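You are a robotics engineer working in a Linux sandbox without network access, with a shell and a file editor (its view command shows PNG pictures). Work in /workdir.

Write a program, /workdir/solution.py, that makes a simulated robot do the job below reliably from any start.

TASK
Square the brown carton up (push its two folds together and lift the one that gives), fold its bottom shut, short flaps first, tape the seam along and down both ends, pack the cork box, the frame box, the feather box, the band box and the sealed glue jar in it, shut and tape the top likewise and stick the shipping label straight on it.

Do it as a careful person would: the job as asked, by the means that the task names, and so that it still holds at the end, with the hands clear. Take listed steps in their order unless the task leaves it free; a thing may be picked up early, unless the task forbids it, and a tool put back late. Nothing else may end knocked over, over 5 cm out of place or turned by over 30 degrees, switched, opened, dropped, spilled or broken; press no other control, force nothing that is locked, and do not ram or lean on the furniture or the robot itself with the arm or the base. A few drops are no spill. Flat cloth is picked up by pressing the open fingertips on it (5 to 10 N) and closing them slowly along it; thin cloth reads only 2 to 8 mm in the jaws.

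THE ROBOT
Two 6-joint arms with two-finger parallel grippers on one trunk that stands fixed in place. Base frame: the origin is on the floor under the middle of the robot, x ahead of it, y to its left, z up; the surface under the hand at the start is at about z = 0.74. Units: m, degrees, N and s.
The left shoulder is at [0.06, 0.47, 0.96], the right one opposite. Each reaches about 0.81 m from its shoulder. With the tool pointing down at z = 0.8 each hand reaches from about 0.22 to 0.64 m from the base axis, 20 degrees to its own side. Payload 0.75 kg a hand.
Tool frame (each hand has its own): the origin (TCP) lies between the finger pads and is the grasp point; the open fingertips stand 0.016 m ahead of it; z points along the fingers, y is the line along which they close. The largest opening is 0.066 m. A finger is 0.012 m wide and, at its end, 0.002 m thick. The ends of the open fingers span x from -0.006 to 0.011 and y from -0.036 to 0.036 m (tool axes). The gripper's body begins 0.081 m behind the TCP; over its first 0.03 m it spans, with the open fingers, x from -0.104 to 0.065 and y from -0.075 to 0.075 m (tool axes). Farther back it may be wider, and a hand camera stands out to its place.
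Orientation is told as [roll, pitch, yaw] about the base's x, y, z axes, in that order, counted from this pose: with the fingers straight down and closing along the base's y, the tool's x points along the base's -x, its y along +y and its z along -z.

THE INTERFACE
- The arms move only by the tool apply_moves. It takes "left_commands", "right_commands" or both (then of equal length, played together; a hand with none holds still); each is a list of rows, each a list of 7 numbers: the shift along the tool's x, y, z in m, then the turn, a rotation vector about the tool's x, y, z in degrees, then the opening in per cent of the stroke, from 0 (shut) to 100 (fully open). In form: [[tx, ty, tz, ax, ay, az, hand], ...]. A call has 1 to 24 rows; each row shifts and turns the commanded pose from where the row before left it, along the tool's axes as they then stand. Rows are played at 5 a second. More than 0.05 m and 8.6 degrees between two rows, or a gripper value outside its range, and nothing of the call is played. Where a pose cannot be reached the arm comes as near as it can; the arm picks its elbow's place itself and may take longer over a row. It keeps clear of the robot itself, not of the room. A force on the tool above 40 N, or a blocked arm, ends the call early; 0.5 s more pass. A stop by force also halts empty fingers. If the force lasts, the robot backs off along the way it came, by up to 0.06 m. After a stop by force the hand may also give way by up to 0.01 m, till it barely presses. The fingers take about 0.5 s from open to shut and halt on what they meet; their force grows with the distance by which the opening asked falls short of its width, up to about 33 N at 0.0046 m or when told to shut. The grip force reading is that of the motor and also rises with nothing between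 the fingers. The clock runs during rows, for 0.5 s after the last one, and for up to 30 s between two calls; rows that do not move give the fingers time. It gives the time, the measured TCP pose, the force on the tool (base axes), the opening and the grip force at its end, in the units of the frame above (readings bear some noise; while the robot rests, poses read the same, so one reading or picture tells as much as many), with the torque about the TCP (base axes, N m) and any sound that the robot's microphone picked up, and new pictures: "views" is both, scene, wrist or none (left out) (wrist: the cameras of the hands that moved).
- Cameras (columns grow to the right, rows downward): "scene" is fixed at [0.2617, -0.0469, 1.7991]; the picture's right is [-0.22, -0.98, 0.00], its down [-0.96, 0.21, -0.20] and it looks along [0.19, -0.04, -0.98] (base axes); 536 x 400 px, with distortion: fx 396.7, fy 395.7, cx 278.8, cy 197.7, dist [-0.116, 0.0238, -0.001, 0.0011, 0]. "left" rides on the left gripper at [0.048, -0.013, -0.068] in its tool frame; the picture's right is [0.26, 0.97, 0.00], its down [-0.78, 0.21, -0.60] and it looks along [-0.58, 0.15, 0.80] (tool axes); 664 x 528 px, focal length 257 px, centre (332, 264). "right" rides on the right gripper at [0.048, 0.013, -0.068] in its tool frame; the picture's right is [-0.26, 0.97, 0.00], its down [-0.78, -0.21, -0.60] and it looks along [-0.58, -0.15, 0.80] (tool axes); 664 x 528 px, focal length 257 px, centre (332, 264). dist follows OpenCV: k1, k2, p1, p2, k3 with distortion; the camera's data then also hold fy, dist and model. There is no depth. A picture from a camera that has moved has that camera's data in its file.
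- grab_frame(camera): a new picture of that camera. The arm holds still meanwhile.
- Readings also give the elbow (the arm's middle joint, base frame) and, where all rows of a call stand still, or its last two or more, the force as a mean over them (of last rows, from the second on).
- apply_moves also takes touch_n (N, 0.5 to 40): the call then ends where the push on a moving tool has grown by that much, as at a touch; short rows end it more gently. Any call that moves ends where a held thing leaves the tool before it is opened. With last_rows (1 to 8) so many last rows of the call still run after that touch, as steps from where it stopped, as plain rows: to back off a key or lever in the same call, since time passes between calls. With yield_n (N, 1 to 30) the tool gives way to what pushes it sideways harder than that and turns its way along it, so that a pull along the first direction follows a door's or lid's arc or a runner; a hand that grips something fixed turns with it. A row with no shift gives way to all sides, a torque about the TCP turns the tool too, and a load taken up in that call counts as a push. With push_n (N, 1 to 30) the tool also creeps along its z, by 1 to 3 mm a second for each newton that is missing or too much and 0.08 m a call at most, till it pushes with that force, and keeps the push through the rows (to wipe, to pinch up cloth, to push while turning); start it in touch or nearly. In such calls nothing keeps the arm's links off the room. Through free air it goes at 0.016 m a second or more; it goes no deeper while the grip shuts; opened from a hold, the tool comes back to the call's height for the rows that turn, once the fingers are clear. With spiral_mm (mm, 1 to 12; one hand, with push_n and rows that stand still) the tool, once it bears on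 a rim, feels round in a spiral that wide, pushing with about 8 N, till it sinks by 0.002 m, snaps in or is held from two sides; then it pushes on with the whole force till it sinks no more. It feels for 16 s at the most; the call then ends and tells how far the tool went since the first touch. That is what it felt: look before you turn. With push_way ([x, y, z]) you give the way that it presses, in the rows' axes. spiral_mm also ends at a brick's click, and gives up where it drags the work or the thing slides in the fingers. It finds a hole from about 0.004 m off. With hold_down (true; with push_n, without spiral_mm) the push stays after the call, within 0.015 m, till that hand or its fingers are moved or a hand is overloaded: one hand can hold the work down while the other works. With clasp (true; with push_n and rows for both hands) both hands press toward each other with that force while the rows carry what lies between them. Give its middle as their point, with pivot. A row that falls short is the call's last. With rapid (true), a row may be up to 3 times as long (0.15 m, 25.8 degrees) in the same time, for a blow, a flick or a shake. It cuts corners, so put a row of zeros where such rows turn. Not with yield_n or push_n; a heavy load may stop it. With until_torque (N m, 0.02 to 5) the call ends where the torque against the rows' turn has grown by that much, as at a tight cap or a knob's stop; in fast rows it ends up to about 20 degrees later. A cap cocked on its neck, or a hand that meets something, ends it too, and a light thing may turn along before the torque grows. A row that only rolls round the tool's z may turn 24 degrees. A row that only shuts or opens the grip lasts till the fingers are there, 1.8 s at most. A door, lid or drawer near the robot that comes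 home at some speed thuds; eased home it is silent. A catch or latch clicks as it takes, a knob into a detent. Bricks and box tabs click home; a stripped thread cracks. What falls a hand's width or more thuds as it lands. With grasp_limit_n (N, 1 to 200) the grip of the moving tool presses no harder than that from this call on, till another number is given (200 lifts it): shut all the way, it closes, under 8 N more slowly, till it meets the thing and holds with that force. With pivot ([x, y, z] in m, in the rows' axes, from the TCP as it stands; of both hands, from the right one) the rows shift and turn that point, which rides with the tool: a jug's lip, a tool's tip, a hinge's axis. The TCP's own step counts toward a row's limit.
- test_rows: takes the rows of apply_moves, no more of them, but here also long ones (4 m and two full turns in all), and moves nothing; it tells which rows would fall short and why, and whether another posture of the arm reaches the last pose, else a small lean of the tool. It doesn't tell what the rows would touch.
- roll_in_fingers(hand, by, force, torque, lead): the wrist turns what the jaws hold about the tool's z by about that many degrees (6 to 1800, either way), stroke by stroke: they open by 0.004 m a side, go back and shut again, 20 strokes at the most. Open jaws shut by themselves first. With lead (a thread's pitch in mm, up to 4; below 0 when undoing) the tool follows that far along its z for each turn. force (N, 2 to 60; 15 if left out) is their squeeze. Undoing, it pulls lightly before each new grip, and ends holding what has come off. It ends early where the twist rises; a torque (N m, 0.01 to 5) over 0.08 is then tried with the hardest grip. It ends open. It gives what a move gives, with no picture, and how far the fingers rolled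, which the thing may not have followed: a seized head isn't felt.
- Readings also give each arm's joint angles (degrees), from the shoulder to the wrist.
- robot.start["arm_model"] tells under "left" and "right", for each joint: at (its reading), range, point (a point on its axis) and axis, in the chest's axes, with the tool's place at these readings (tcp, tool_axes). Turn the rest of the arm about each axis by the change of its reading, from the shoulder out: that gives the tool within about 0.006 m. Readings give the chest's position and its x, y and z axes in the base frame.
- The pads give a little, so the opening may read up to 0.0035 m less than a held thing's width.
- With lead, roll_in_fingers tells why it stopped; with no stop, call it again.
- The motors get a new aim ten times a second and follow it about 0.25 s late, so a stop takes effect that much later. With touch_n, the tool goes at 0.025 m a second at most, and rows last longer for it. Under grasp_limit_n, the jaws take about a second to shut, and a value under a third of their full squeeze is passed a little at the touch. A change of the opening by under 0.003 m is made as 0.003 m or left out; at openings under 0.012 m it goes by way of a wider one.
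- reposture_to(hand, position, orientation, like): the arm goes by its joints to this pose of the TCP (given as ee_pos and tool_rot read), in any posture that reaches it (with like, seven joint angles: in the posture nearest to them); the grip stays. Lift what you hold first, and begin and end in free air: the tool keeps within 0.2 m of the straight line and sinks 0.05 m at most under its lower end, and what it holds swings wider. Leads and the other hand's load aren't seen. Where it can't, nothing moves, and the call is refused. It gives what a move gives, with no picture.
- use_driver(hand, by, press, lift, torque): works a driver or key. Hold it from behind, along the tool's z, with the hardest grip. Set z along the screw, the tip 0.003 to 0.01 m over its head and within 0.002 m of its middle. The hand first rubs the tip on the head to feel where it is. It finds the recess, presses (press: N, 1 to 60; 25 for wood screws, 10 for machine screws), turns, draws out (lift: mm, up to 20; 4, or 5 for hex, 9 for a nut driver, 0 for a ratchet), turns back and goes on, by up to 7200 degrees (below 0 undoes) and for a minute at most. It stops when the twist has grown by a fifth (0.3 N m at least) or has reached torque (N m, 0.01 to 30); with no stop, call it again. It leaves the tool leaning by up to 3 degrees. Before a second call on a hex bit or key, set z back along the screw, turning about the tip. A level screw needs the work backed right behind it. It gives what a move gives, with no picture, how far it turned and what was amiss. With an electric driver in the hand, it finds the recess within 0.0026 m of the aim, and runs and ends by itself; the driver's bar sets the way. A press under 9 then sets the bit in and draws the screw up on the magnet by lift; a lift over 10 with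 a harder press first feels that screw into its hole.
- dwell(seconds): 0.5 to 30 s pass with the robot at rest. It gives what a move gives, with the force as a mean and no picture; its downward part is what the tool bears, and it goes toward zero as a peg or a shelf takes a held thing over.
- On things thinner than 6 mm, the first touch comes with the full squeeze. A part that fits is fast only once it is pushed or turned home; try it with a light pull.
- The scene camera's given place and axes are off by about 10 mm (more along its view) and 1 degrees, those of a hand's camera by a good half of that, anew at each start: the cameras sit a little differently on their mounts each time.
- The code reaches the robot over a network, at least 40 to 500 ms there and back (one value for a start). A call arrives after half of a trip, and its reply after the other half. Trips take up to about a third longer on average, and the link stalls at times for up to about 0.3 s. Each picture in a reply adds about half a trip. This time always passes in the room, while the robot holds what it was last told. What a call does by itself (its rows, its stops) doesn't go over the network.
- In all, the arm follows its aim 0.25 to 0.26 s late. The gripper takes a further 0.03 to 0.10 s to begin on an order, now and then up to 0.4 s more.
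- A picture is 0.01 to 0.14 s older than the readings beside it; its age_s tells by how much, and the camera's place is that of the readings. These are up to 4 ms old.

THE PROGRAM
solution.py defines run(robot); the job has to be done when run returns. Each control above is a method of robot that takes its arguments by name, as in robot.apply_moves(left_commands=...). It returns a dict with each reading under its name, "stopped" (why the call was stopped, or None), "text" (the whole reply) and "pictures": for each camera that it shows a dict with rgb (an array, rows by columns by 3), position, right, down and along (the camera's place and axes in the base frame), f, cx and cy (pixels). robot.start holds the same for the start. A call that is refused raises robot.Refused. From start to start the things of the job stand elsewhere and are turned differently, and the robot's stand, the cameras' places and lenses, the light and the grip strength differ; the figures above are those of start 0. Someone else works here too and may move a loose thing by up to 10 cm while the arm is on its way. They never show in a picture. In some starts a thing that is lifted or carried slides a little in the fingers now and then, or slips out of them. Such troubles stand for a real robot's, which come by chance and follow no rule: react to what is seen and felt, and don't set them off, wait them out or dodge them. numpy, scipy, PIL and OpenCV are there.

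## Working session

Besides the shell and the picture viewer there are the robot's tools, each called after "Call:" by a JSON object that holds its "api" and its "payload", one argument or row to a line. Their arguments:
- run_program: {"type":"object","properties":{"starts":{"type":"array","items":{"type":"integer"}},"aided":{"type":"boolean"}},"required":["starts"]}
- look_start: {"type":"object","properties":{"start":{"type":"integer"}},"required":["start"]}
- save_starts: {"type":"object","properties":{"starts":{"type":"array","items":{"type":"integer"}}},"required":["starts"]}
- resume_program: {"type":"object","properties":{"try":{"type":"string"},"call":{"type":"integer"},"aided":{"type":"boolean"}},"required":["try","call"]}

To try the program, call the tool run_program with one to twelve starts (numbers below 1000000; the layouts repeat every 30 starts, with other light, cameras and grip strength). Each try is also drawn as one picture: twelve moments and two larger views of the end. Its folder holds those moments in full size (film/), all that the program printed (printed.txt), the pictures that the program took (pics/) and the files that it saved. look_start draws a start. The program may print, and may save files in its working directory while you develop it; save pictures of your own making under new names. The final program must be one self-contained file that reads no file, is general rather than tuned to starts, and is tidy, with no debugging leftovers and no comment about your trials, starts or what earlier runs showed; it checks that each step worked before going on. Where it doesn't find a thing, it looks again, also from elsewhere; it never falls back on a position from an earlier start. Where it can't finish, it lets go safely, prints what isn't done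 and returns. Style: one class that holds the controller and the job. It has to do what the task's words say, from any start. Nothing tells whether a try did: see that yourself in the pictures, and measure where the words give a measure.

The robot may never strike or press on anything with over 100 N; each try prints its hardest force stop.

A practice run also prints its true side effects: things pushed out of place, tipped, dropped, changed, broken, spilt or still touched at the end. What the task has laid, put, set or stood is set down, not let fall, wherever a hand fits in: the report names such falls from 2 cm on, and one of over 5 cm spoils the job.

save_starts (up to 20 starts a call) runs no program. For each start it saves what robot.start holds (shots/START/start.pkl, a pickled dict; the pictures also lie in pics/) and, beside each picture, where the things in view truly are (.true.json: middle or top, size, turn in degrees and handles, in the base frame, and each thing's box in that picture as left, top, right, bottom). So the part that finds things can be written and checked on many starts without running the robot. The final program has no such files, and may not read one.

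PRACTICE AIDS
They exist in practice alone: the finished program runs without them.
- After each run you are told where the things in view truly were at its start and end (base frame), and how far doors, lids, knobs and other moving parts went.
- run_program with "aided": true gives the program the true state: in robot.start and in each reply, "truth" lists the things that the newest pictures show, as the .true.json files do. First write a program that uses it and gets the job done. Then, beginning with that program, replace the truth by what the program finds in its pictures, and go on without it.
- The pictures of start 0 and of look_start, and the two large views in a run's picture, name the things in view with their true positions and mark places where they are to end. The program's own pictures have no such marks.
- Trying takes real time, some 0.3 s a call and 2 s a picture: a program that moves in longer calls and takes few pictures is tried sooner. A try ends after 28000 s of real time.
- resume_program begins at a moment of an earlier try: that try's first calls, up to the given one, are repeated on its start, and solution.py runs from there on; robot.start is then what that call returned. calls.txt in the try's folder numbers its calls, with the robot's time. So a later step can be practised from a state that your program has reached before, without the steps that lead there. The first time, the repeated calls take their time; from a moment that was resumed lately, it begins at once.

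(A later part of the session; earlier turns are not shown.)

Call:
{"api": "run_program", "payload": {
  "starts": [310,311,313,314,316,317,318,320,321,322],
  "aided": false
}}

```text
start 310: the program ran to its end; ended at 2058 s after 849 calls; force stops 0; side effects: none; picture: runs/123_start310/film.png
truly, at the start (base frame, m): brown carton middle [0.416, -0.167, 0.742], turned -86.0 degrees; cork box middle [0.355, 0.126, 0.753], turned -147.0 degrees; brown carton inside top [0.372, -0.171, 0.819], turned -86.0 degrees; frame box middle [0.477, 0.074, 0.76], turned -26.0 degrees; feather box middle [0.342, 0.014, 0.755], turned -4.0 degrees; band box middle [0.461, 0.192, 0.754], turned 15.0 degrees; sealed glue jar middle [0.641, 0.237, 0.759], turned 19.0 degrees; shipping label middle [0.581, 0.022, 0.815], turned -89.0 degrees; brown carton left bottom flap middle [0.329, -0.144, 0.748], turned to 0.0 degrees (shut 90.0, open 0.0); brown carton front bottom flap middle [0.328, -0.174, 0.742], turned to -0.0 degrees (shut 90.0, open 0.0); brown carton left wall middle [0.414, -0.137, 0.748], turned to 2.0 degrees (shut 90.0, open 0.0); brown carton back bottom flap middle [0.339, -0.324, 0.751], turned to 0.0 degrees (shut 90.0, open 0.0); brown carton left top flap middle [0.499, -0.131, 0.748], turned to 0.0 degrees (shut 90.0, open 0.0); brown carton back wall middle [0.428, -0.317, 0.751], turned to 178.0 degrees (shut 90.0, open 0.0); brown carton front top flap middle [0.505, -0.161, 0.742], turned to -0.0 degrees (shut 90.0, open 0.0); brown carton back top flap middle [0.516, -0.31, 0.751], turned to 0.0 degrees (shut 90.0, open 0.0)
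truly, at the end (base frame, m): shipping label middle [0.4, -0.11, 0.845], turned -130.0 degrees; glued skirt middle [0.355, -0.758, 0.781], turned 90.0 degrees; glued skirt middle [0.4, -0.842, 0.781], turned 90.0 degrees; blank cork middle [0.335, -0.934, 0.757], turned -90.0 degrees
truly, parts that move: brown carton left bottom flap turns from 90 (shut) to 0 (open) degrees: 0 at the start, -0.3 to 147.5 on the way, 89.7 at the end; brown carton front bottom flap turns from 90 (shut) to 0 (open) degrees: -0 at the start, -29 to 90.4 on the way, 90.1 at the end; brown carton left wall turns from 90 (shut) to 0 (open) degrees: 2 at the start, 2 to 135 on the way, 88.1 at the end; brown carton back bottom flap turns from 90 (shut) to 0 (open) degrees: 0 at the start, -25 to 90.4 on the way, 90 at the end; brown carton left top flap turns from 90 (shut) to 0 (open) degrees: 0 at the start, -0.3 to 146 on the way, 90.1 at the end; brown carton back wall turns from 90 (shut) to 0 (open) degrees: 178 at the start, 45 to 178 on the way, 91.9 at the end; brown carton front top flap turns from 90 (shut) to 0 (open) degrees: -0 at the start, -52.6 to 90.4 on the way, 90.4 at the end; brown carton back top flap turns from 90 (shut) to 0 (open) degrees: 0 at the start, -57.9 to 90.4 on the way, 90.2 at the end
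Mishap: the glue jar has not got to its place in the carton.
The carton is packed, taped and labelled.

start 311: the program ran to its end; ended at 1880 s after 768 calls; force stops 0; side effects: none; picture: runs/123_start311/film.png
truly, at the start (base frame, m): brown carton middle [0.418, -0.068, 0.742], turned -90.0 degrees; cork box middle [0.434, 0.119, 0.753], turned -174.0 degrees; brown carton inside top [0.373, -0.068, 0.818], turned -90.0 degrees; frame box middle [0.458, 0.207, 0.76], turned 165.0 degrees; feather box middle [0.346, 0.287, 0.755], turned -107.0 degrees; band box middle [0.479, 0.324, 0.754], turned -73.0 degrees; sealed glue jar middle [0.613, 0.325, 0.759], turned 22.0 degrees; shipping label middle [0.621, 0.2, 0.815], turned -74.0 degrees; brown carton left bottom flap middle [0.333, -0.038, 0.748], turned to 0.0 degrees (shut 90.0, open 0.0); brown carton front bottom flap middle [0.329, -0.068, 0.742], turned to 0.0 degrees (shut 90.0, open 0.0); brown carton left wall middle [0.418, -0.038, 0.748], turned to 2.0 degrees (shut 90.0, open 0.0); brown carton back bottom flap middle [0.329, -0.218, 0.751], turned to 0.0 degrees (shut 90.0, open 0.0); brown carton back wall middle [0.418, -0.218, 0.751], turned to 178.0 degrees (shut 90.0, open 0.0); label feeder middle [0.646, 0.207, 0.777], turned -74.0 degrees; brown carton left top flap middle [0.503, -0.038, 0.748], turned to 0.0 degrees (shut 90.0, open 0.0); brown carton front top flap middle [0.507, -0.068, 0.742], turned to 0.0 degrees (shut 90.0, open 0.0)
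truly, at the end (base frame, m): brown carton middle [0.435, -0.065, 0.792], turned -38.0 degrees; frame box middle [0.41, -0.111, 0.795], turned -126.0 degrees; feather box middle [0.38, -0.092, 0.762], turned -127.0 degrees; shipping label middle [0.621, 0.2, 0.815], turned -74.0 degrees; glued skirt middle [0.355, -0.658, 0.781], turned 90.0 degrees; glued skirt middle [0.445, -0.658, 0.781], turned 90.0 degrees; glued skirt middle [0.4, -0.742, 0.781], turned 90.0 degrees; red tape gun middle [0.374, -0.481, 0.769], turned 32.0 degrees; glued skirt middle [0.49, -0.742, 0.781], turned 90.0 degrees; glued skirt middle [0.535, -0.658, 0.781], turned 90.0 degrees; blank cork middle [0.335, -0.834, 0.757], turned -90.0 degrees; blank cork middle [0.335, -0.882, 0.757], turned -90.0 degrees
truly, parts that move: brown carton left bottom flap turns from 90 (shut) to 0 (open) degrees: 0 at the start, 0 to 155.9 on the way, 89.7 at the end; brown carton front bottom flap turns from 90 (shut) to 0 (open) degrees: 0 at the start, -28.1 to 90.5 on the way, 90.1 at the end; brown carton left wall turns from 90 (shut) to 0 (open) degrees: 2 at the start, 2 to 135 on the way, 88 at the end; brown carton back bottom flap turns from 90 (shut) to 0 (open) degrees: 0 at the start, -27.2 to 90.4 on the way, 90 at the end; brown carton back wall turns from 90 (shut) to 0 (open) degrees: 178 at the start, 45 to 178 on the way, 92 at the end; brown carton left top flap turns from 90 (shut) to 0 (open) degrees: 0 at the start, 0 to 150.3 on the way, 88.6 at the end; brown carton front top flap turns from 90 (shut) to 0 (open) degrees: 0 at the start, -56.4 to 90.3 on the way, 53.2 at the end; brown carton back top flap turns from 90 (shut) to 0 (open) degrees: 0 at the start, -47.5 to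 90.3 on the way, 53.2 at the end
Mishap: a move ended early (stopped in row 13 (right hand): the held thing left the tool; the commanded pose is now the measured one).
Mishap: the right hand has no room to work.
Mishap: the right hand has no room to work.
Mishap: the right hand has no room to work.
Mishap: the right hand has no room to work.
Gave up, because the right hand has no room to work. Not done: shut and tape the top, lay the label on, rub the label down.

start 313: the program ran to its end; ended at 2061 s after 835 calls; force stops 0; side effects: none; picture: runs/123_start313/film.png
truly, at the start (base frame, m): brown carton middle [0.389, -0.169, 0.742], turned -68.0 degrees; cork box middle [0.409, 0.05, 0.753], turned 140.0 degrees; brown carton inside top [0.348, -0.185, 0.818], turned -68.0 degrees; frame box middle [0.42, 0.166, 0.76], turned 126.0 degrees; feather box middle [0.315, 0.196, 0.755], turned -92.0 degrees; band box middle [0.515, 0.183, 0.754], turned 170.0 degrees; sealed glue jar middle [0.661, 0.188, 0.759], turned -61.0 degrees; shipping label middle [0.584, 0.059, 0.815], turned -101.0 degrees; brown carton left bottom flap middle [0.299, -0.173, 0.748], turned to 0.0 degrees (shut 90.0, open 0.0); brown carton front bottom flap middle [0.307, -0.202, 0.742], turned to 0.0 degrees (shut 90.0, open 0.0); brown carton left wall middle [0.378, -0.141, 0.748], turned to 2.0 degrees (shut 90.0, open 0.0); brown carton left top flap middle [0.457, -0.109, 0.748], turned to 0.0 degrees (shut 90.0, open 0.0); brown carton front top flap middle [0.472, -0.135, 0.742], turned to 0.0 degrees (shut 90.0, open 0.0); brown carton back bottom flap middle [0.363, -0.341, 0.751], turned to 0.0 degrees (shut 90.0, open 0.0); brown carton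 back wall middle [0.446, -0.308, 0.751], turned to 178.0 degrees (shut 90.0, open 0.0); label feeder middle [0.609, 0.055, 0.777], turned -101.0 degrees
truly, at the end (base frame, m): shipping label middle [0.416, -0.111, 0.845], turned -131.0 degrees; glued skirt middle [0.355, -0.758, 0.781], turned 90.0 degrees; glued skirt middle [0.445, -0.758, 0.781], turned 90.0 degrees; glued skirt middle [0.4, -0.842, 0.781], turned 90.0 degrees; glued skirt middle [0.535, -0.758, 0.781], turned 90.0 degrees; red tape gun middle [0.526, -0.502, 0.769], turned 20.0 degrees; glued skirt middle [0.49, -0.842, 0.781], turned 90.0 degrees; blank cork middle [0.335, -0.934, 0.757], turned -90.0 degrees
truly, parts that move: brown carton left bottom flap turns from 90 (shut) to 0 (open) degrees: 0 at the start, 0 to 147.7 on the way, 89.7 at the end; brown carton front bottom flap turns from 90 (shut) to 0 (open) degrees: 0 at the start, -26.4 to 90.4 on the way, 90.1 at the end; brown carton left wall turns from 90 (shut) to 0 (open) degrees: 2 at the start, 2 to 135 on the way, 88.9 at the end; brown carton left top flap turns from 90 (shut) to 0 (open) degrees: 0 at the start, 0 to 156.6 on the way, 91.7 at the end; brown carton front top flap turns from 90 (shut) to 0 (open) degrees: 0 at the start, -50.6 to 90.4 on the way, 90.4 at the end; brown carton back bottom flap turns from 90 (shut) to 0 (open) degrees: 0 at the start, -26.1 to 90.4 on the way, 89.9 at the end; brown carton back wall turns from 90 (shut) to 0 (open) degrees: 178 at the start, 45 to 178 on the way, 91.1 at the end; brown carton back top flap turns from 90 (shut) to 0 (open) degrees: 0 at the start, -48.4 to 90.4 on the way, 90.2 at the end
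The carton is packed, taped and labelled.

start 314: the program ran to its end; ended at 1769 s after 775 calls; force stops 0; side effects: none; picture: runs/123_start314/film.png
truly, at the start (base frame, m): cork box middle [0.319, 0.207, 0.753], turned -61.0 degrees; brown carton inside top [0.36, -0.093, 0.819], turned -61.0 degrees; frame box middle [0.48, 0.174, 0.76], turned 112.0 degrees; feather box middle [0.338, 0.339, 0.755], turned -30.0 degrees; band box middle [0.533, 0.287, 0.754], turned 102.0 degrees; sealed glue jar middle [0.63, 0.299, 0.759], turned 28.0 degrees; shipping label middle [0.601, 0.145, 0.815], turned -87.0 degrees; brown carton left bottom flap middle [0.31, -0.087, 0.748], turned to 0.0 degrees (shut 90.0, open 0.0); brown carton front bottom flap middle [0.321, -0.115, 0.742], turned to -0.0 degrees (shut 90.0, open 0.0); brown carton left wall middle [0.385, -0.045, 0.748], turned to 2.0 degrees (shut 90.0, open 0.0); brown carton back bottom flap middle [0.394, -0.246, 0.751], turned to 0.0 degrees (shut 90.0, open 0.0); brown carton left top flap middle [0.459, -0.004, 0.748], turned to 0.0 degrees (shut 90.0, open 0.0); brown carton back wall middle [0.472, -0.203, 0.751], turned to 178.0 degrees (shut 90.0, open 0.0); brown carton front top flap middle [0.477, -0.029, 0.742], turned to -0.0 degrees (shut 90.0, open 0.0); label feeder middle [0.627, 0.147, 0.777], turned -87.0 degrees; brown carton back top flap middle [0.549, -0.16, 0.751], turned to 0.0 degrees (shut 90.0, open 0.0)
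truly, at the end (base frame, m): brown carton middle [0.438, -0.066, 0.792], turned -38.0 degrees; shipping label middle [0.411, -0.102, 0.845], turned -128.0 degrees; glued skirt middle [0.355, -0.658, 0.781], turned 90.0 degrees; glued skirt middle [0.445, -0.658, 0.781], turned 90.0 degrees; glued skirt middle [0.4, -0.742, 0.781], turned 90.0 degrees; glued skirt middle [0.49, -0.742, 0.781], turned 90.0 degrees; glued skirt middle [0.535, -0.658, 0.781], turned 90.0 degrees; blank cork middle [0.335, -0.834, 0.757], turned -90.0 degrees; red tape gun middle [0.513, -0.437, 0.769], turned -12.0 degrees; blank cork middle [0.335, -0.882, 0.757], turned -90.0 degrees
truly, parts that move: brown carton left bottom flap turns from 90 (shut) to 0 (open) degrees: 0 at the start, 0 to 154.7 on the way, 89.7 at the end; brown carton front bottom flap turns from 90 (shut) to 0 (open) degrees: -0 at the start, -26.4 to 90.4 on the way, 90.1 at the end; brown carton left wall turns from 90 (shut) to 0 (open) degrees: 2 at the start, 2 to 135 on the way, 88.6 at the end; brown carton back bottom flap turns from 90 (shut) to 0 (open) degrees: 0 at the start, -24.1 to 90.3 on the way, 90 at the end; brown carton left top flap turns from 90 (shut) to 0 (open) degrees: 0 at the start, 0 to 147.6 on the way, 90.1 at the end; brown carton back wall turns from 90 (shut) to 0 (open) degrees: 178 at the start, 45 to 178 on the way, 91.4 at the end; brown carton front top flap turns from 90 (shut) to 0 (open) degrees: -0 at the start, -52.8 to 90.4 on the way, 90.3 at the end; brown carton back top flap turns from 90 (shut) to 0 (open) degrees: 0 at the start, -55.5 to 90.3 on the way, 90.2 at the end
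The carton is packed, taped and labelled.

start 316: the program ran to its end; ended at 1896 s after 796 calls; force stops 0; side effects: none; picture: runs/123_start316/film.png
truly, at the start (base frame, m): brown carton middle [0.398, -0.148, 0.742], turned -65.0 degrees; cork box middle [0.343, 0.097, 0.753], turned 100.0 degrees; brown carton inside top [0.358, -0.167, 0.819], turned -65.0 degrees; frame box middle [0.472, 0.141, 0.76], turned 45.0 degrees; feather box middle [0.322, 0.312, 0.755], turned 36.0 degrees; band box middle [0.371, 0.203, 0.754], turned 107.0 degrees; sealed glue jar middle [0.576, 0.349, 0.759], turned 58.0 degrees; shipping label middle [0.59, 0.176, 0.815], turned -97.0 degrees; brown carton left bottom flap middle [0.309, -0.157, 0.748], turned to 0.0 degrees (shut 90.0, open 0.0); brown carton left wall middle [0.385, -0.121, 0.748], turned to 2.0 degrees (shut 90.0, open 0.0); brown carton front bottom flap middle [0.318, -0.186, 0.742], turned to -0.0 degrees (shut 90.0, open 0.0); brown carton left top flap middle [0.462, -0.085, 0.748], turned to 0.0 degrees (shut 90.0, open 0.0); brown carton front top flap middle [0.479, -0.111, 0.742], turned to -0.0 degrees (shut 90.0, open 0.0); label feeder middle [0.616, 0.173, 0.777], turned -97.0 degrees; brown carton back bottom flap middle [0.381, -0.322, 0.751], turned to 0.0 degrees (shut 90.0, open 0.0); brown carton back wall middle [0.462, -0.284, 0.751], turned to 178.0 degrees (shut 90.0, open 0.0)
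truly, at the end (base frame, m): brown carton middle [0.443, -0.076, 0.792], turned -42.0 degrees; shipping label middle [0.412, -0.113, 0.845], turned -133.0 degrees; glued skirt middle [0.355, -0.658, 0.781], turned 90.0 degrees; glued skirt middle [0.445, -0.658, 0.781], turned 90.0 degrees; glued skirt middle [0.4, -0.742, 0.781], turned 90.0 degrees; red tape gun middle [0.475, -0.515, 0.769], turned -20.0 degrees; glued skirt middle [0.49, -0.742, 0.781], turned 90.0 degrees; glued skirt middle [0.535, -0.658, 0.781], turned 90.0 degrees; blank cork middle [0.335, -0.834, 0.757], turned -90.0 degrees; blank cork middle [0.335, -0.882, 0.757], turned -90.0 degrees
truly, parts that move: brown carton left bottom flap turns from 90 (shut) to 0 (open) degrees: 0 at the start, 0 to 149.8 on the way, 89.8 at the end; brown carton left wall turns from 90 (shut) to 0 (open) degrees: 2 at the start, 2 to 135 on the way, 89.4 at the end; brown carton front bottom flap turns from 90 (shut) to 0 (open) degrees: -0 at the start, -26.1 to 90.8 on the way, 90.3 at the end; brown carton left top flap turns from 90 (shut) to 0 (open) degrees: 0 at the start, 0 to 145 on the way, 90.8 at the end; brown carton front top flap turns from 90 (shut) to 0 (open) degrees: -0 at the start, -55.2 to 90.4 on the way, 90.4 at the end; brown carton back bottom flap turns from 90 (shut) to 0 (open) degrees: 0 at the start, -28.1 to 90.8 on the way, 90.1 at the end; brown carton back wall turns from 90 (shut) to 0 (open) degrees: 178 at the start, 45 to 178 on the way, 90.6 at the end; brown carton back top flap turns from 90 (shut) to 0 (open) degrees: 0 at the start, -54.8 to 90.4 on the way, 90.2 at the end
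The carton is packed, taped and labelled.

start 317: the program ran to its end; ended at 567 s after 201 calls; force stops 1, the hardest at 40 N; side effects: none; picture: runs/123_start317/film.png
truly, at the start (base frame, m): brown carton middle [0.461, -0.116, 0.742], turned -70.0 degrees; cork box middle [0.434, 0.066, 0.753], turned 18.0 degrees; brown carton inside top [0.419, -0.131, 0.819], turned -70.0 degrees; frame box middle [0.502, 0.197, 0.76], turned -180.0 degrees; feather box middle [0.39, 0.246, 0.755], turned 103.0 degrees; band box middle [0.501, 0.303, 0.754], turned -159.0 degrees; sealed glue jar middle [0.559, 0.069, 0.759], turned 98.0 degrees; shipping label middle [0.616, 0.181, 0.815], turned -80.0 degrees; label feeder middle [0.641, 0.186, 0.777], turned -80.0 degrees; brown carton left bottom flap middle [0.37, -0.117, 0.748], turned to 0.0 degrees (shut 90.0, open 0.0); brown carton front bottom flap middle [0.377, -0.147, 0.742], turned to -0.0 degrees (shut 90.0, open 0.0); brown carton left wall middle [0.45, -0.087, 0.748], turned to 2.0 degrees (shut 90.0, open 0.0); brown carton left top flap middle [0.53, -0.058, 0.748], turned to 0.0 degrees (shut 90.0, open 0.0); brown carton front top flap middle [0.544, -0.085, 0.742], turned to -0.0 degrees (shut 90.0, open 0.0); brown carton back bottom flap middle [0.429, -0.287, 0.751], turned to 0.0 degrees (shut 90.0, open 0.0); brown carton back wall middle [0.513, -0.256, 0.751], turned to 178.0 degrees (shut 90.0, open 0.0)
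truly, at the end (base frame, m): cork box middle [0.434, 0.066, 0.753], turned 18.0 degrees; brown carton inside top [0.551, -0.027, 0.848], turned -128.0 degrees; frame box middle [0.502, 0.197, 0.76], turned -180.0 degrees; feather box middle [0.39, 0.246, 0.755], turned 103.0 degrees; band box middle [0.501, 0.303, 0.754], turned -159.0 degrees; sealed glue jar middle [0.559, 0.069, 0.759], turned 98.0 degrees; shipping label middle [0.616, 0.181, 0.815], turned -80.0 degrees; glued skirt middle [0.405, -0.708, 0.781], turned 90.0 degrees; glued skirt middle [0.495, -0.708, 0.781], turned 90.0 degrees; glued skirt middle [0.585, -0.708, 0.781], turned 90.0 degrees; glued skirt middle [0.54, -0.792, 0.781], turned 90.0 degrees; red tape gun middle [0.536, -0.485, 0.769], turned -4.0 degrees; blank cork middle [0.385, -0.884, 0.757], turned -90.0 degrees; blank cork middle [0.385, -0.932, 0.757], turned -90.0 degrees
truly, parts that move: brown carton left bottom flap turns from 90 (shut) to 0 (open) degrees: 0 at the start, -0.1 to 0.6 on the way, -0.1 at the end; brown carton front bottom flap turns from 90 (shut) to 0 (open) degrees: -0 at the start, -0.1 to 0.5 on the way, 0.5 at the end; brown carton left wall turns from 90 (shut) to 0 (open) degrees: 2 at the start, 2 to 2.2 on the way, 2 at the end; brown carton left top flap turns from 90 (shut) to 0 (open) degrees: 0 at the start, -1 to 0 on the way, -1 at the end; brown carton front top flap turns from 90 (shut) to 0 (open) degrees: -0 at the start, -0 to 1.1 on the way, 1.1 at the end; brown carton back bottom flap turns from 90 (shut) to 0 (open) degrees: 0 at the start, -0.5 to 0 on the way, -0.2 at the end; brown carton back wall turns from 90 (shut) to 0 (open) degrees: 178 at the start, 177.8 to 178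 on the way, 178 at the end; brown carton back top flap turns from 90 (shut) to 0 (open) degrees: 0 at the start, -0.6 to 0.3 on the way, -0.6 at the end
Mishap: a move ended early (stopped in row 12 (left hand): the force on the tool passed its limit at 40 N (the readings are from after the stop); the commanded pose is now the measured one).
Mishap: the glue jar is not to be seen.
Mishap: the glue jar is not to be seen.
Mishap: the glue jar is not to be seen.
Mishap: the glue jar is not to be seen.
Gave up, because the glue jar is not to be seen. Not done: open the carton, square the carton up, fold the short bottom flaps, shut and tape the bottom, turn the carton over, pack the cork box, pack the feather box, pack the band box, pack the glue jar, pack the frame box, fold the short top flaps, shut and tape the top, lay the label on, rub the label down.

start 318: the program ran to its end; ended at 1885 s after 781 calls; force stops 0; side effects: none; picture: runs/123_start318/film.png
truly, at the start (base frame, m): brown carton middle [0.395, -0.103, 0.742], turned -82.0 degrees; cork box middle [0.434, 0.211, 0.753], turned 157.0 degrees; brown carton inside top [0.351, -0.11, 0.818], turned -82.0 degrees; frame box middle [0.396, 0.093, 0.76], turned -118.0 degrees; feather box middle [0.329, 0.315, 0.755], turned -69.0 degrees; band box middle [0.3, 0.165, 0.754], turned 79.0 degrees; sealed glue jar middle [0.539, 0.311, 0.759], turned -180.0 degrees; shipping label middle [0.613, 0.198, 0.815], turned -94.0 degrees; brown carton left bottom flap middle [0.306, -0.086, 0.748], turned to 0.0 degrees (shut 90.0, open 0.0); brown carton left wall middle [0.39, -0.074, 0.748], turned to 2.0 degrees (shut 90.0, open 0.0); brown carton front bottom flap middle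 [0.307, -0.116, 0.742], turned to 0.0 degrees (shut 90.0, open 0.0); brown carton left top flap middle [0.475, -0.062, 0.748], turned to 0.0 degrees (shut 90.0, open 0.0); brown carton front top flap middle [0.483, -0.091, 0.742], turned to 0.0 degrees (shut 90.0, open 0.0); brown carton back bottom flap middle [0.328, -0.264, 0.751], turned to 0.0 degrees (shut 90.0, open 0.0); brown carton back wall middle [0.416, -0.252, 0.751], turned to 178.0 degrees (shut 90.0, open 0.0); brown carton back top flap middle [0.504, -0.239, 0.751], turned to 0.0 degrees (shut 90.0, open 0.0)
truly, at the end (base frame, m): brown carton middle [0.433, -0.071, 0.792], turned -39.0 degrees; shipping label middle [0.404, -0.108, 0.845], turned -129.0 degrees; glued skirt middle [0.355, -0.658, 0.781], turned 90.0 degrees; glued skirt middle [0.445, -0.658, 0.781], turned 90.0 degrees; glued skirt middle [0.4, -0.742, 0.781], turned 90.0 degrees; glued skirt middle [0.49, -0.742, 0.781], turned 90.0 degrees; glued skirt middle [0.535, -0.658, 0.781], turned 90.0 degrees; blank cork middle [0.335, -0.834, 0.757], turned -90.0 degrees; red tape gun middle [0.509, -0.497, 0.769], turned 10.0 degrees; blank cork middle [0.335, -0.882, 0.757], turned -90.0 degrees
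truly, parts that move: brown carton left bottom flap turns from 90 (shut) to 0 (open) degrees: 0 at the start, -0.1 to 153.3 on the way, 89.7 at the end; brown carton left wall turns from 90 (shut) to 0 (open) degrees: 2 at the start, 2 to 135 on the way, 88.7 at the end; brown carton front bottom flap turns from 90 (shut) to 0 (open) degrees: 0 at the start, -27.8 to 90.4 on the way, 90.2 at the end; brown carton left top flap turns from 90 (shut) to 0 (open) degrees: 0 at the start, 0 to 151.5 on the way, 91.1 at the end; brown carton front top flap turns from 90 (shut) to 0 (open) degrees: 0 at the start, -49.4 to 90.4 on the way, 90.4 at the end; brown carton back bottom flap turns from 90 (shut) to 0 (open) degrees: 0 at the start, -24.8 to 90.4 on the way, 90 at the end; brown carton back wall turns from 90 (shut) to 0 (open) degrees: 178 at the start, 45 to 178 on the way, 91.3 at the end; brown carton back top flap turns from 90 (shut) to 0 (open) degrees: 0 at the start, -54.9 to 90.4 on the way, 90.2 at the end
The carton is packed, taped and labelled.

start 320: the program ran to its end; ended at 1905 s after 775 calls; force stops 0; side effects: none; picture: runs/123_start320/film.png
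truly, at the start (base frame, m): brown carton middle [0.43, -0.105, 0.742], turned -90.0 degrees; cork box middle [0.387, 0.106, 0.753], turned -45.0 degrees; brown carton inside top [0.385, -0.105, 0.818], turned -90.0 degrees; frame box middle [0.477, 0.14, 0.76], turned -98.0 degrees; feather box middle [0.357, 0.259, 0.755], turned 49.0 degrees; band box middle [0.445, 0.271, 0.754], turned 85.0 degrees; sealed glue jar middle [0.562, 0.236, 0.759], turned -49.0 degrees; shipping label middle [0.585, 0.12, 0.815], turned -90.0 degrees; brown carton left wall middle [0.43, -0.075, 0.748], turned to 2.0 degrees (shut 90.0, open 0.0); brown carton front bottom flap middle [0.341, -0.105, 0.742], turned to 0.0 degrees (shut 90.0, open 0.0); brown carton left bottom flap middle [0.345, -0.075, 0.748], turned to 0.0 degrees (shut 90.0, open 0.0); brown carton back wall middle [0.43, -0.255, 0.751], turned to 178.0 degrees (shut 90.0, open 0.0); brown carton back bottom flap middle [0.341, -0.255, 0.751], turned to 0.0 degrees (shut 90.0, open 0.0); brown carton left top flap middle [0.515, -0.075, 0.748], turned to 0.0 degrees (shut 90.0, open 0.0); brown carton front top flap middle [0.519, -0.105, 0.742], turned to 0.0 degrees (shut 90.0, open 0.0); brown carton back top flap middle [0.519, -0.255, 0.751], turned to 0.0 degrees (shut 90.0, open 0.0)
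truly, at the end (base frame, m): brown carton middle [0.431, -0.074, 0.792], turned -39.0 degrees; shipping label middle [0.404, -0.111, 0.845], turned -129.0 degrees; glued skirt middle [0.355, -0.708, 0.781], turned 90.0 degrees; glued skirt middle [0.445, -0.708, 0.781], turned 90.0 degrees; glued skirt middle [0.4, -0.792, 0.781], turned 90.0 degrees; red tape gun middle [0.468, -0.519, 0.769], turned 9.0 degrees; glued skirt middle [0.535, -0.708, 0.781], turned 90.0 degrees; glued skirt middle [0.49, -0.792, 0.781], turned 90.0 degrees; blank cork middle [0.335, -0.884, 0.757], turned -90.0 degrees; blank cork middle [0.335, -0.932, 0.757], turned -90.0 degrees
truly, parts that move: brown carton left wall turns from 90 (shut) to 0 (open) degrees: 2 at the start, 2 to 135 on the way, 88.6 at the end; brown carton front bottom flap turns from 90 (shut) to 0 (open) degrees: 0 at the start, -27.3 to 90.5 on the way, 90 at the end; brown carton left bottom flap turns from 90 (shut) to 0 (open) degrees: 0 at the start, -0.2 to 153.3 on the way, 89.7 at the end; brown carton back wall turns from 90 (shut) to 0 (open) degrees: 178 at the start, 45 to 178 on the way, 91.4 at the end; brown carton back bottom flap turns from 90 (shut) to 0 (open) degrees: 0 at the start, -27.7 to 90.4 on the way, 90 at the end; brown carton left top flap turns from 90 (shut) to 0 (open) degrees: 0 at the start, 0 to 153.3 on the way, 92.7 at the end; brown carton front top flap turns from 90 (shut) to 0 (open) degrees: 0 at the start, -48.9 to 90.5 on the way, 90.5 at the end; brown carton back top flap turns from 90 (shut) to 0 (open) degrees: 0 at the start, -57.2 to 90.5 on the way, 90.3 at the end
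The carton is packed, taped and labelled.

start 321: the program ran to its end; ended at 2100 s after 820 calls; force stops 0; side effects: none; picture: runs/123_start321/film.png
truly, at the start (base frame, m): brown carton middle [0.417, -0.169, 0.742], turned -103.0 degrees; cork box middle [0.305, 0.04, 0.753], turned -74.0 degrees; brown carton inside top [0.373, -0.16, 0.819], turned -103.0 degrees; frame box middle [0.434, 0.083, 0.76], turned 41.0 degrees; feather box middle [0.301, 0.159, 0.755], turned 0.0 degrees; band box middle [0.59, 0.255, 0.754], turned -108.0 degrees; sealed glue jar middle [0.471, 0.25, 0.759], turned -31.0 degrees; shipping label middle [0.556, 0.026, 0.815], turned -73.0 degrees; brown carton left bottom flap middle [0.341, -0.121, 0.748], turned to 0.0 degrees (shut 90.0, open 0.0); brown carton front bottom flap middle [0.33, -0.15, 0.742], turned to -0.0 degrees (shut 90.0, open 0.0); brown carton left wall middle [0.423, -0.14, 0.748], turned to 2.0 degrees (shut 90.0, open 0.0); brown carton back bottom flap middle [0.297, -0.296, 0.751], turned to 0.0 degrees (shut 90.0, open 0.0); brown carton back wall middle [0.384, -0.316, 0.751], turned to 178.0 degrees (shut 90.0, open 0.0); brown carton left top flap middle [0.506, -0.159, 0.748], turned to 0.0 degrees (shut 90.0, open 0.0); brown carton front top flap middle [0.503, -0.189, 0.742], turned to -0.0 degrees (shut 90.0, open 0.0); brown carton back top flap middle [0.47, -0.335, 0.751], turned to 0.0 degrees (shut 90.0, open 0.0)
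truly, at the end (base frame, m): brown carton middle [0.434, -0.072, 0.792], turned -40.0 degrees; shipping label middle [0.408, -0.109, 0.845], turned -130.0 degrees; glued skirt middle [0.305, -0.758, 0.781], turned 90.0 degrees; glued skirt middle [0.395, -0.758, 0.781], turned 90.0 degrees; red tape gun middle [0.477, -0.658, 0.788], turned 27.0 degrees; glued skirt middle [0.485, -0.758, 0.781], turned 90.0 degrees; glued skirt middle [0.35, -0.842, 0.781], turned 90.0 degrees; glued skirt middle [0.44, -0.842, 0.781], turned 90.0 degrees; blank cork middle [0.285, -0.934, 0.757], turned -90.0 degrees
truly, parts that move: brown carton left bottom flap turns from 90 (shut) to 0 (open) degrees: 0 at the start, 0 to 156.8 on the way, 89.7 at the end; brown carton front bottom flap turns from 90 (shut) to 0 (open) degrees: -0 at the start, -28.5 to 90.5 on the way, 90 at the end; brown carton left wall turns from 90 (shut) to 0 (open) degrees: 2 at the start, 2 to 135 on the way, 87.8 at the end; brown carton back bottom flap turns from 90 (shut) to 0 (open) degrees: 0 at the start, -25.7 to 90.5 on the way, 90 at the end; brown carton back wall turns from 90 (shut) to 0 (open) degrees: 178 at the start, 45 to 178 on the way, 92.2 at the end; brown carton left top flap turns from 90 (shut) to 0 (open) degrees: 0 at the start, 0 to 150.7 on the way, 90.3 at the end; brown carton front top flap turns from 90 (shut) to 0 (open) degrees: -0 at the start, -49.4 to 90.4 on the way, 90.4 at the end; brown carton back top flap turns from 90 (shut) to 0 (open) degrees: 0 at the start, -54.3 to 90.3 on the way, 90.2 at the end
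Mishap: a move ended early (stopped in row 14 (right hand): the held thing left the tool; the commanded pose is now the measured one).
The carton is packed, taped and labelled.

start 322: the program ran to its end; ended at 1980 s after 779 calls; force stops 0; side effects: none; picture: runs/123_start322/film.png
truly, at the start (base frame, m): brown carton middle [0.412, -0.225, 0.742], turned -104.0 degrees; cork box middle [0.347, -0.028, 0.753], turned 77.0 degrees; brown carton inside top [0.369, -0.214, 0.819], turned -104.0 degrees; frame box middle [0.468, 0.086, 0.76], turned -100.0 degrees; feather box middle [0.347, 0.232, 0.755], turned -134.0 degrees; band box middle [0.367, 0.101, 0.754], turned -156.0 degrees; sealed glue jar middle [0.478, 0.188, 0.759], turned -149.0 degrees; shipping label middle [0.579, 0.059, 0.815], turned -117.0 degrees; brown carton left bottom flap middle [0.337, -0.175, 0.748], turned to 0.0 degrees (shut 90.0, open 0.0); brown carton left wall middle [0.42, -0.195, 0.748], turned to 2.0 degrees (shut 90.0, open 0.0); brown carton front bottom flap middle [0.326, -0.203, 0.742], turned to -0.0 degrees (shut 90.0, open 0.0); brown carton left top flap middle [0.502, -0.216, 0.748], turned to 0.0 degrees (shut 90.0, open 0.0); brown carton front top flap middle [0.499, -0.246, 0.742], turned to -0.0 degrees (shut 90.0, open 0.0); brown carton back bottom flap middle [0.29, -0.348, 0.751], turned to 0.0 degrees (shut 90.0, open 0.0); brown carton back wall middle [0.376, -0.37, 0.751], turned to 178.0 degrees (shut 90.0, open 0.0); label feeder middle [0.602, 0.047, 0.777], turned -117.0 degrees
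truly, at the end (base frame, m): brown carton middle [0.44, -0.069, 0.792], turned -41.0 degrees; shipping label middle [0.414, -0.108, 0.845], turned -132.0 degrees; glued skirt middle [0.355, -0.758, 0.781], turned 90.0 degrees; glued skirt middle [0.445, -0.758, 0.781], turned 90.0 degrees; red tape gun middle [0.488, -0.618, 0.769], turned 11.0 degrees; glued skirt middle [0.4, -0.842, 0.781], turned 90.0 degrees; glued skirt middle [0.535, -0.758, 0.781], turned 90.0 degrees; glued skirt middle [0.49, -0.842, 0.781], turned 90.0 degrees; blank cork middle [0.335, -0.934, 0.757], turned -90.0 degrees
truly, parts that move: brown carton left bottom flap turns from 90 (shut) to 0 (open) degrees: 0 at the start, 0 to 152.4 on the way, 89.7 at the end; brown carton left wall turns from 90 (shut) to 0 (open) degrees: 2 at the start, 2 to 135 on the way, 87.6 at the end; brown carton front bottom flap turns from 90 (shut) to 0 (open) degrees: -0 at the start, -26.8 to 90.4 on the way, 90 at the end; brown carton left top flap turns from 90 (shut) to 0 (open) degrees: 0 at the start, 0 to 151.1 on the way, 90 at the end; brown carton front top flap turns from 90 (shut) to 0 (open) degrees: -0 at the start, -56.8 to 90.4 on the way, 90.3 at the end; brown carton back bottom flap turns from 90 (shut) to 0 (open) degrees: 0 at the start, -27.5 to 90.4 on the way, 90 at the end; brown carton back wall turns from 90 (shut) to 0 (open) degrees: 178 at the start, 45 to 178 on the way, 92.4 at the end; brown carton back top flap turns from 90 (shut) to 0 (open) degrees: 0 at the start, -54.5 to 90.4 on the way, 90.2 at the end
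The carton is packed, taped and labelled.
```

```bash
cd /workdir && ls && wc -l src/* && ls runs | tail -30 && df -h . | tail -1
```

```text
__pycache__
exp
old
pics
runs
shots
solution.py
src
start0
tmp
tools
    26 src/00_head.py
   155 src/10_geom.py
   217 src/20_shapes.py
   170 src/30_image.py
   370 src/40_motion.py
   290 src/50_vision.py
   182 src/60_goods.py
   191 src/70_setup.py
   151 src/72_stand.py
   385 src/74_shut.py
   147 src/76_pack.py
   107 src/78_label.py
   101 src/90_run.py
    92 src/dev.py
  2584 total
120_start276
120_start279
121_start107
121_start206
121_start213
121_start237
121_start255
121_start37
121_start41
121_start44
122_start204
122_start205
122_start207
122_start208
122_start210
122_start211
122_start212
122_start214
122_start215
122_start255
123_start310
123_start311
123_start313
123_start314
123_start316
123_start317
123_start318
123_start320
123_start321
123_start322
/dev/vda        252G   15G   67G  19% /
```

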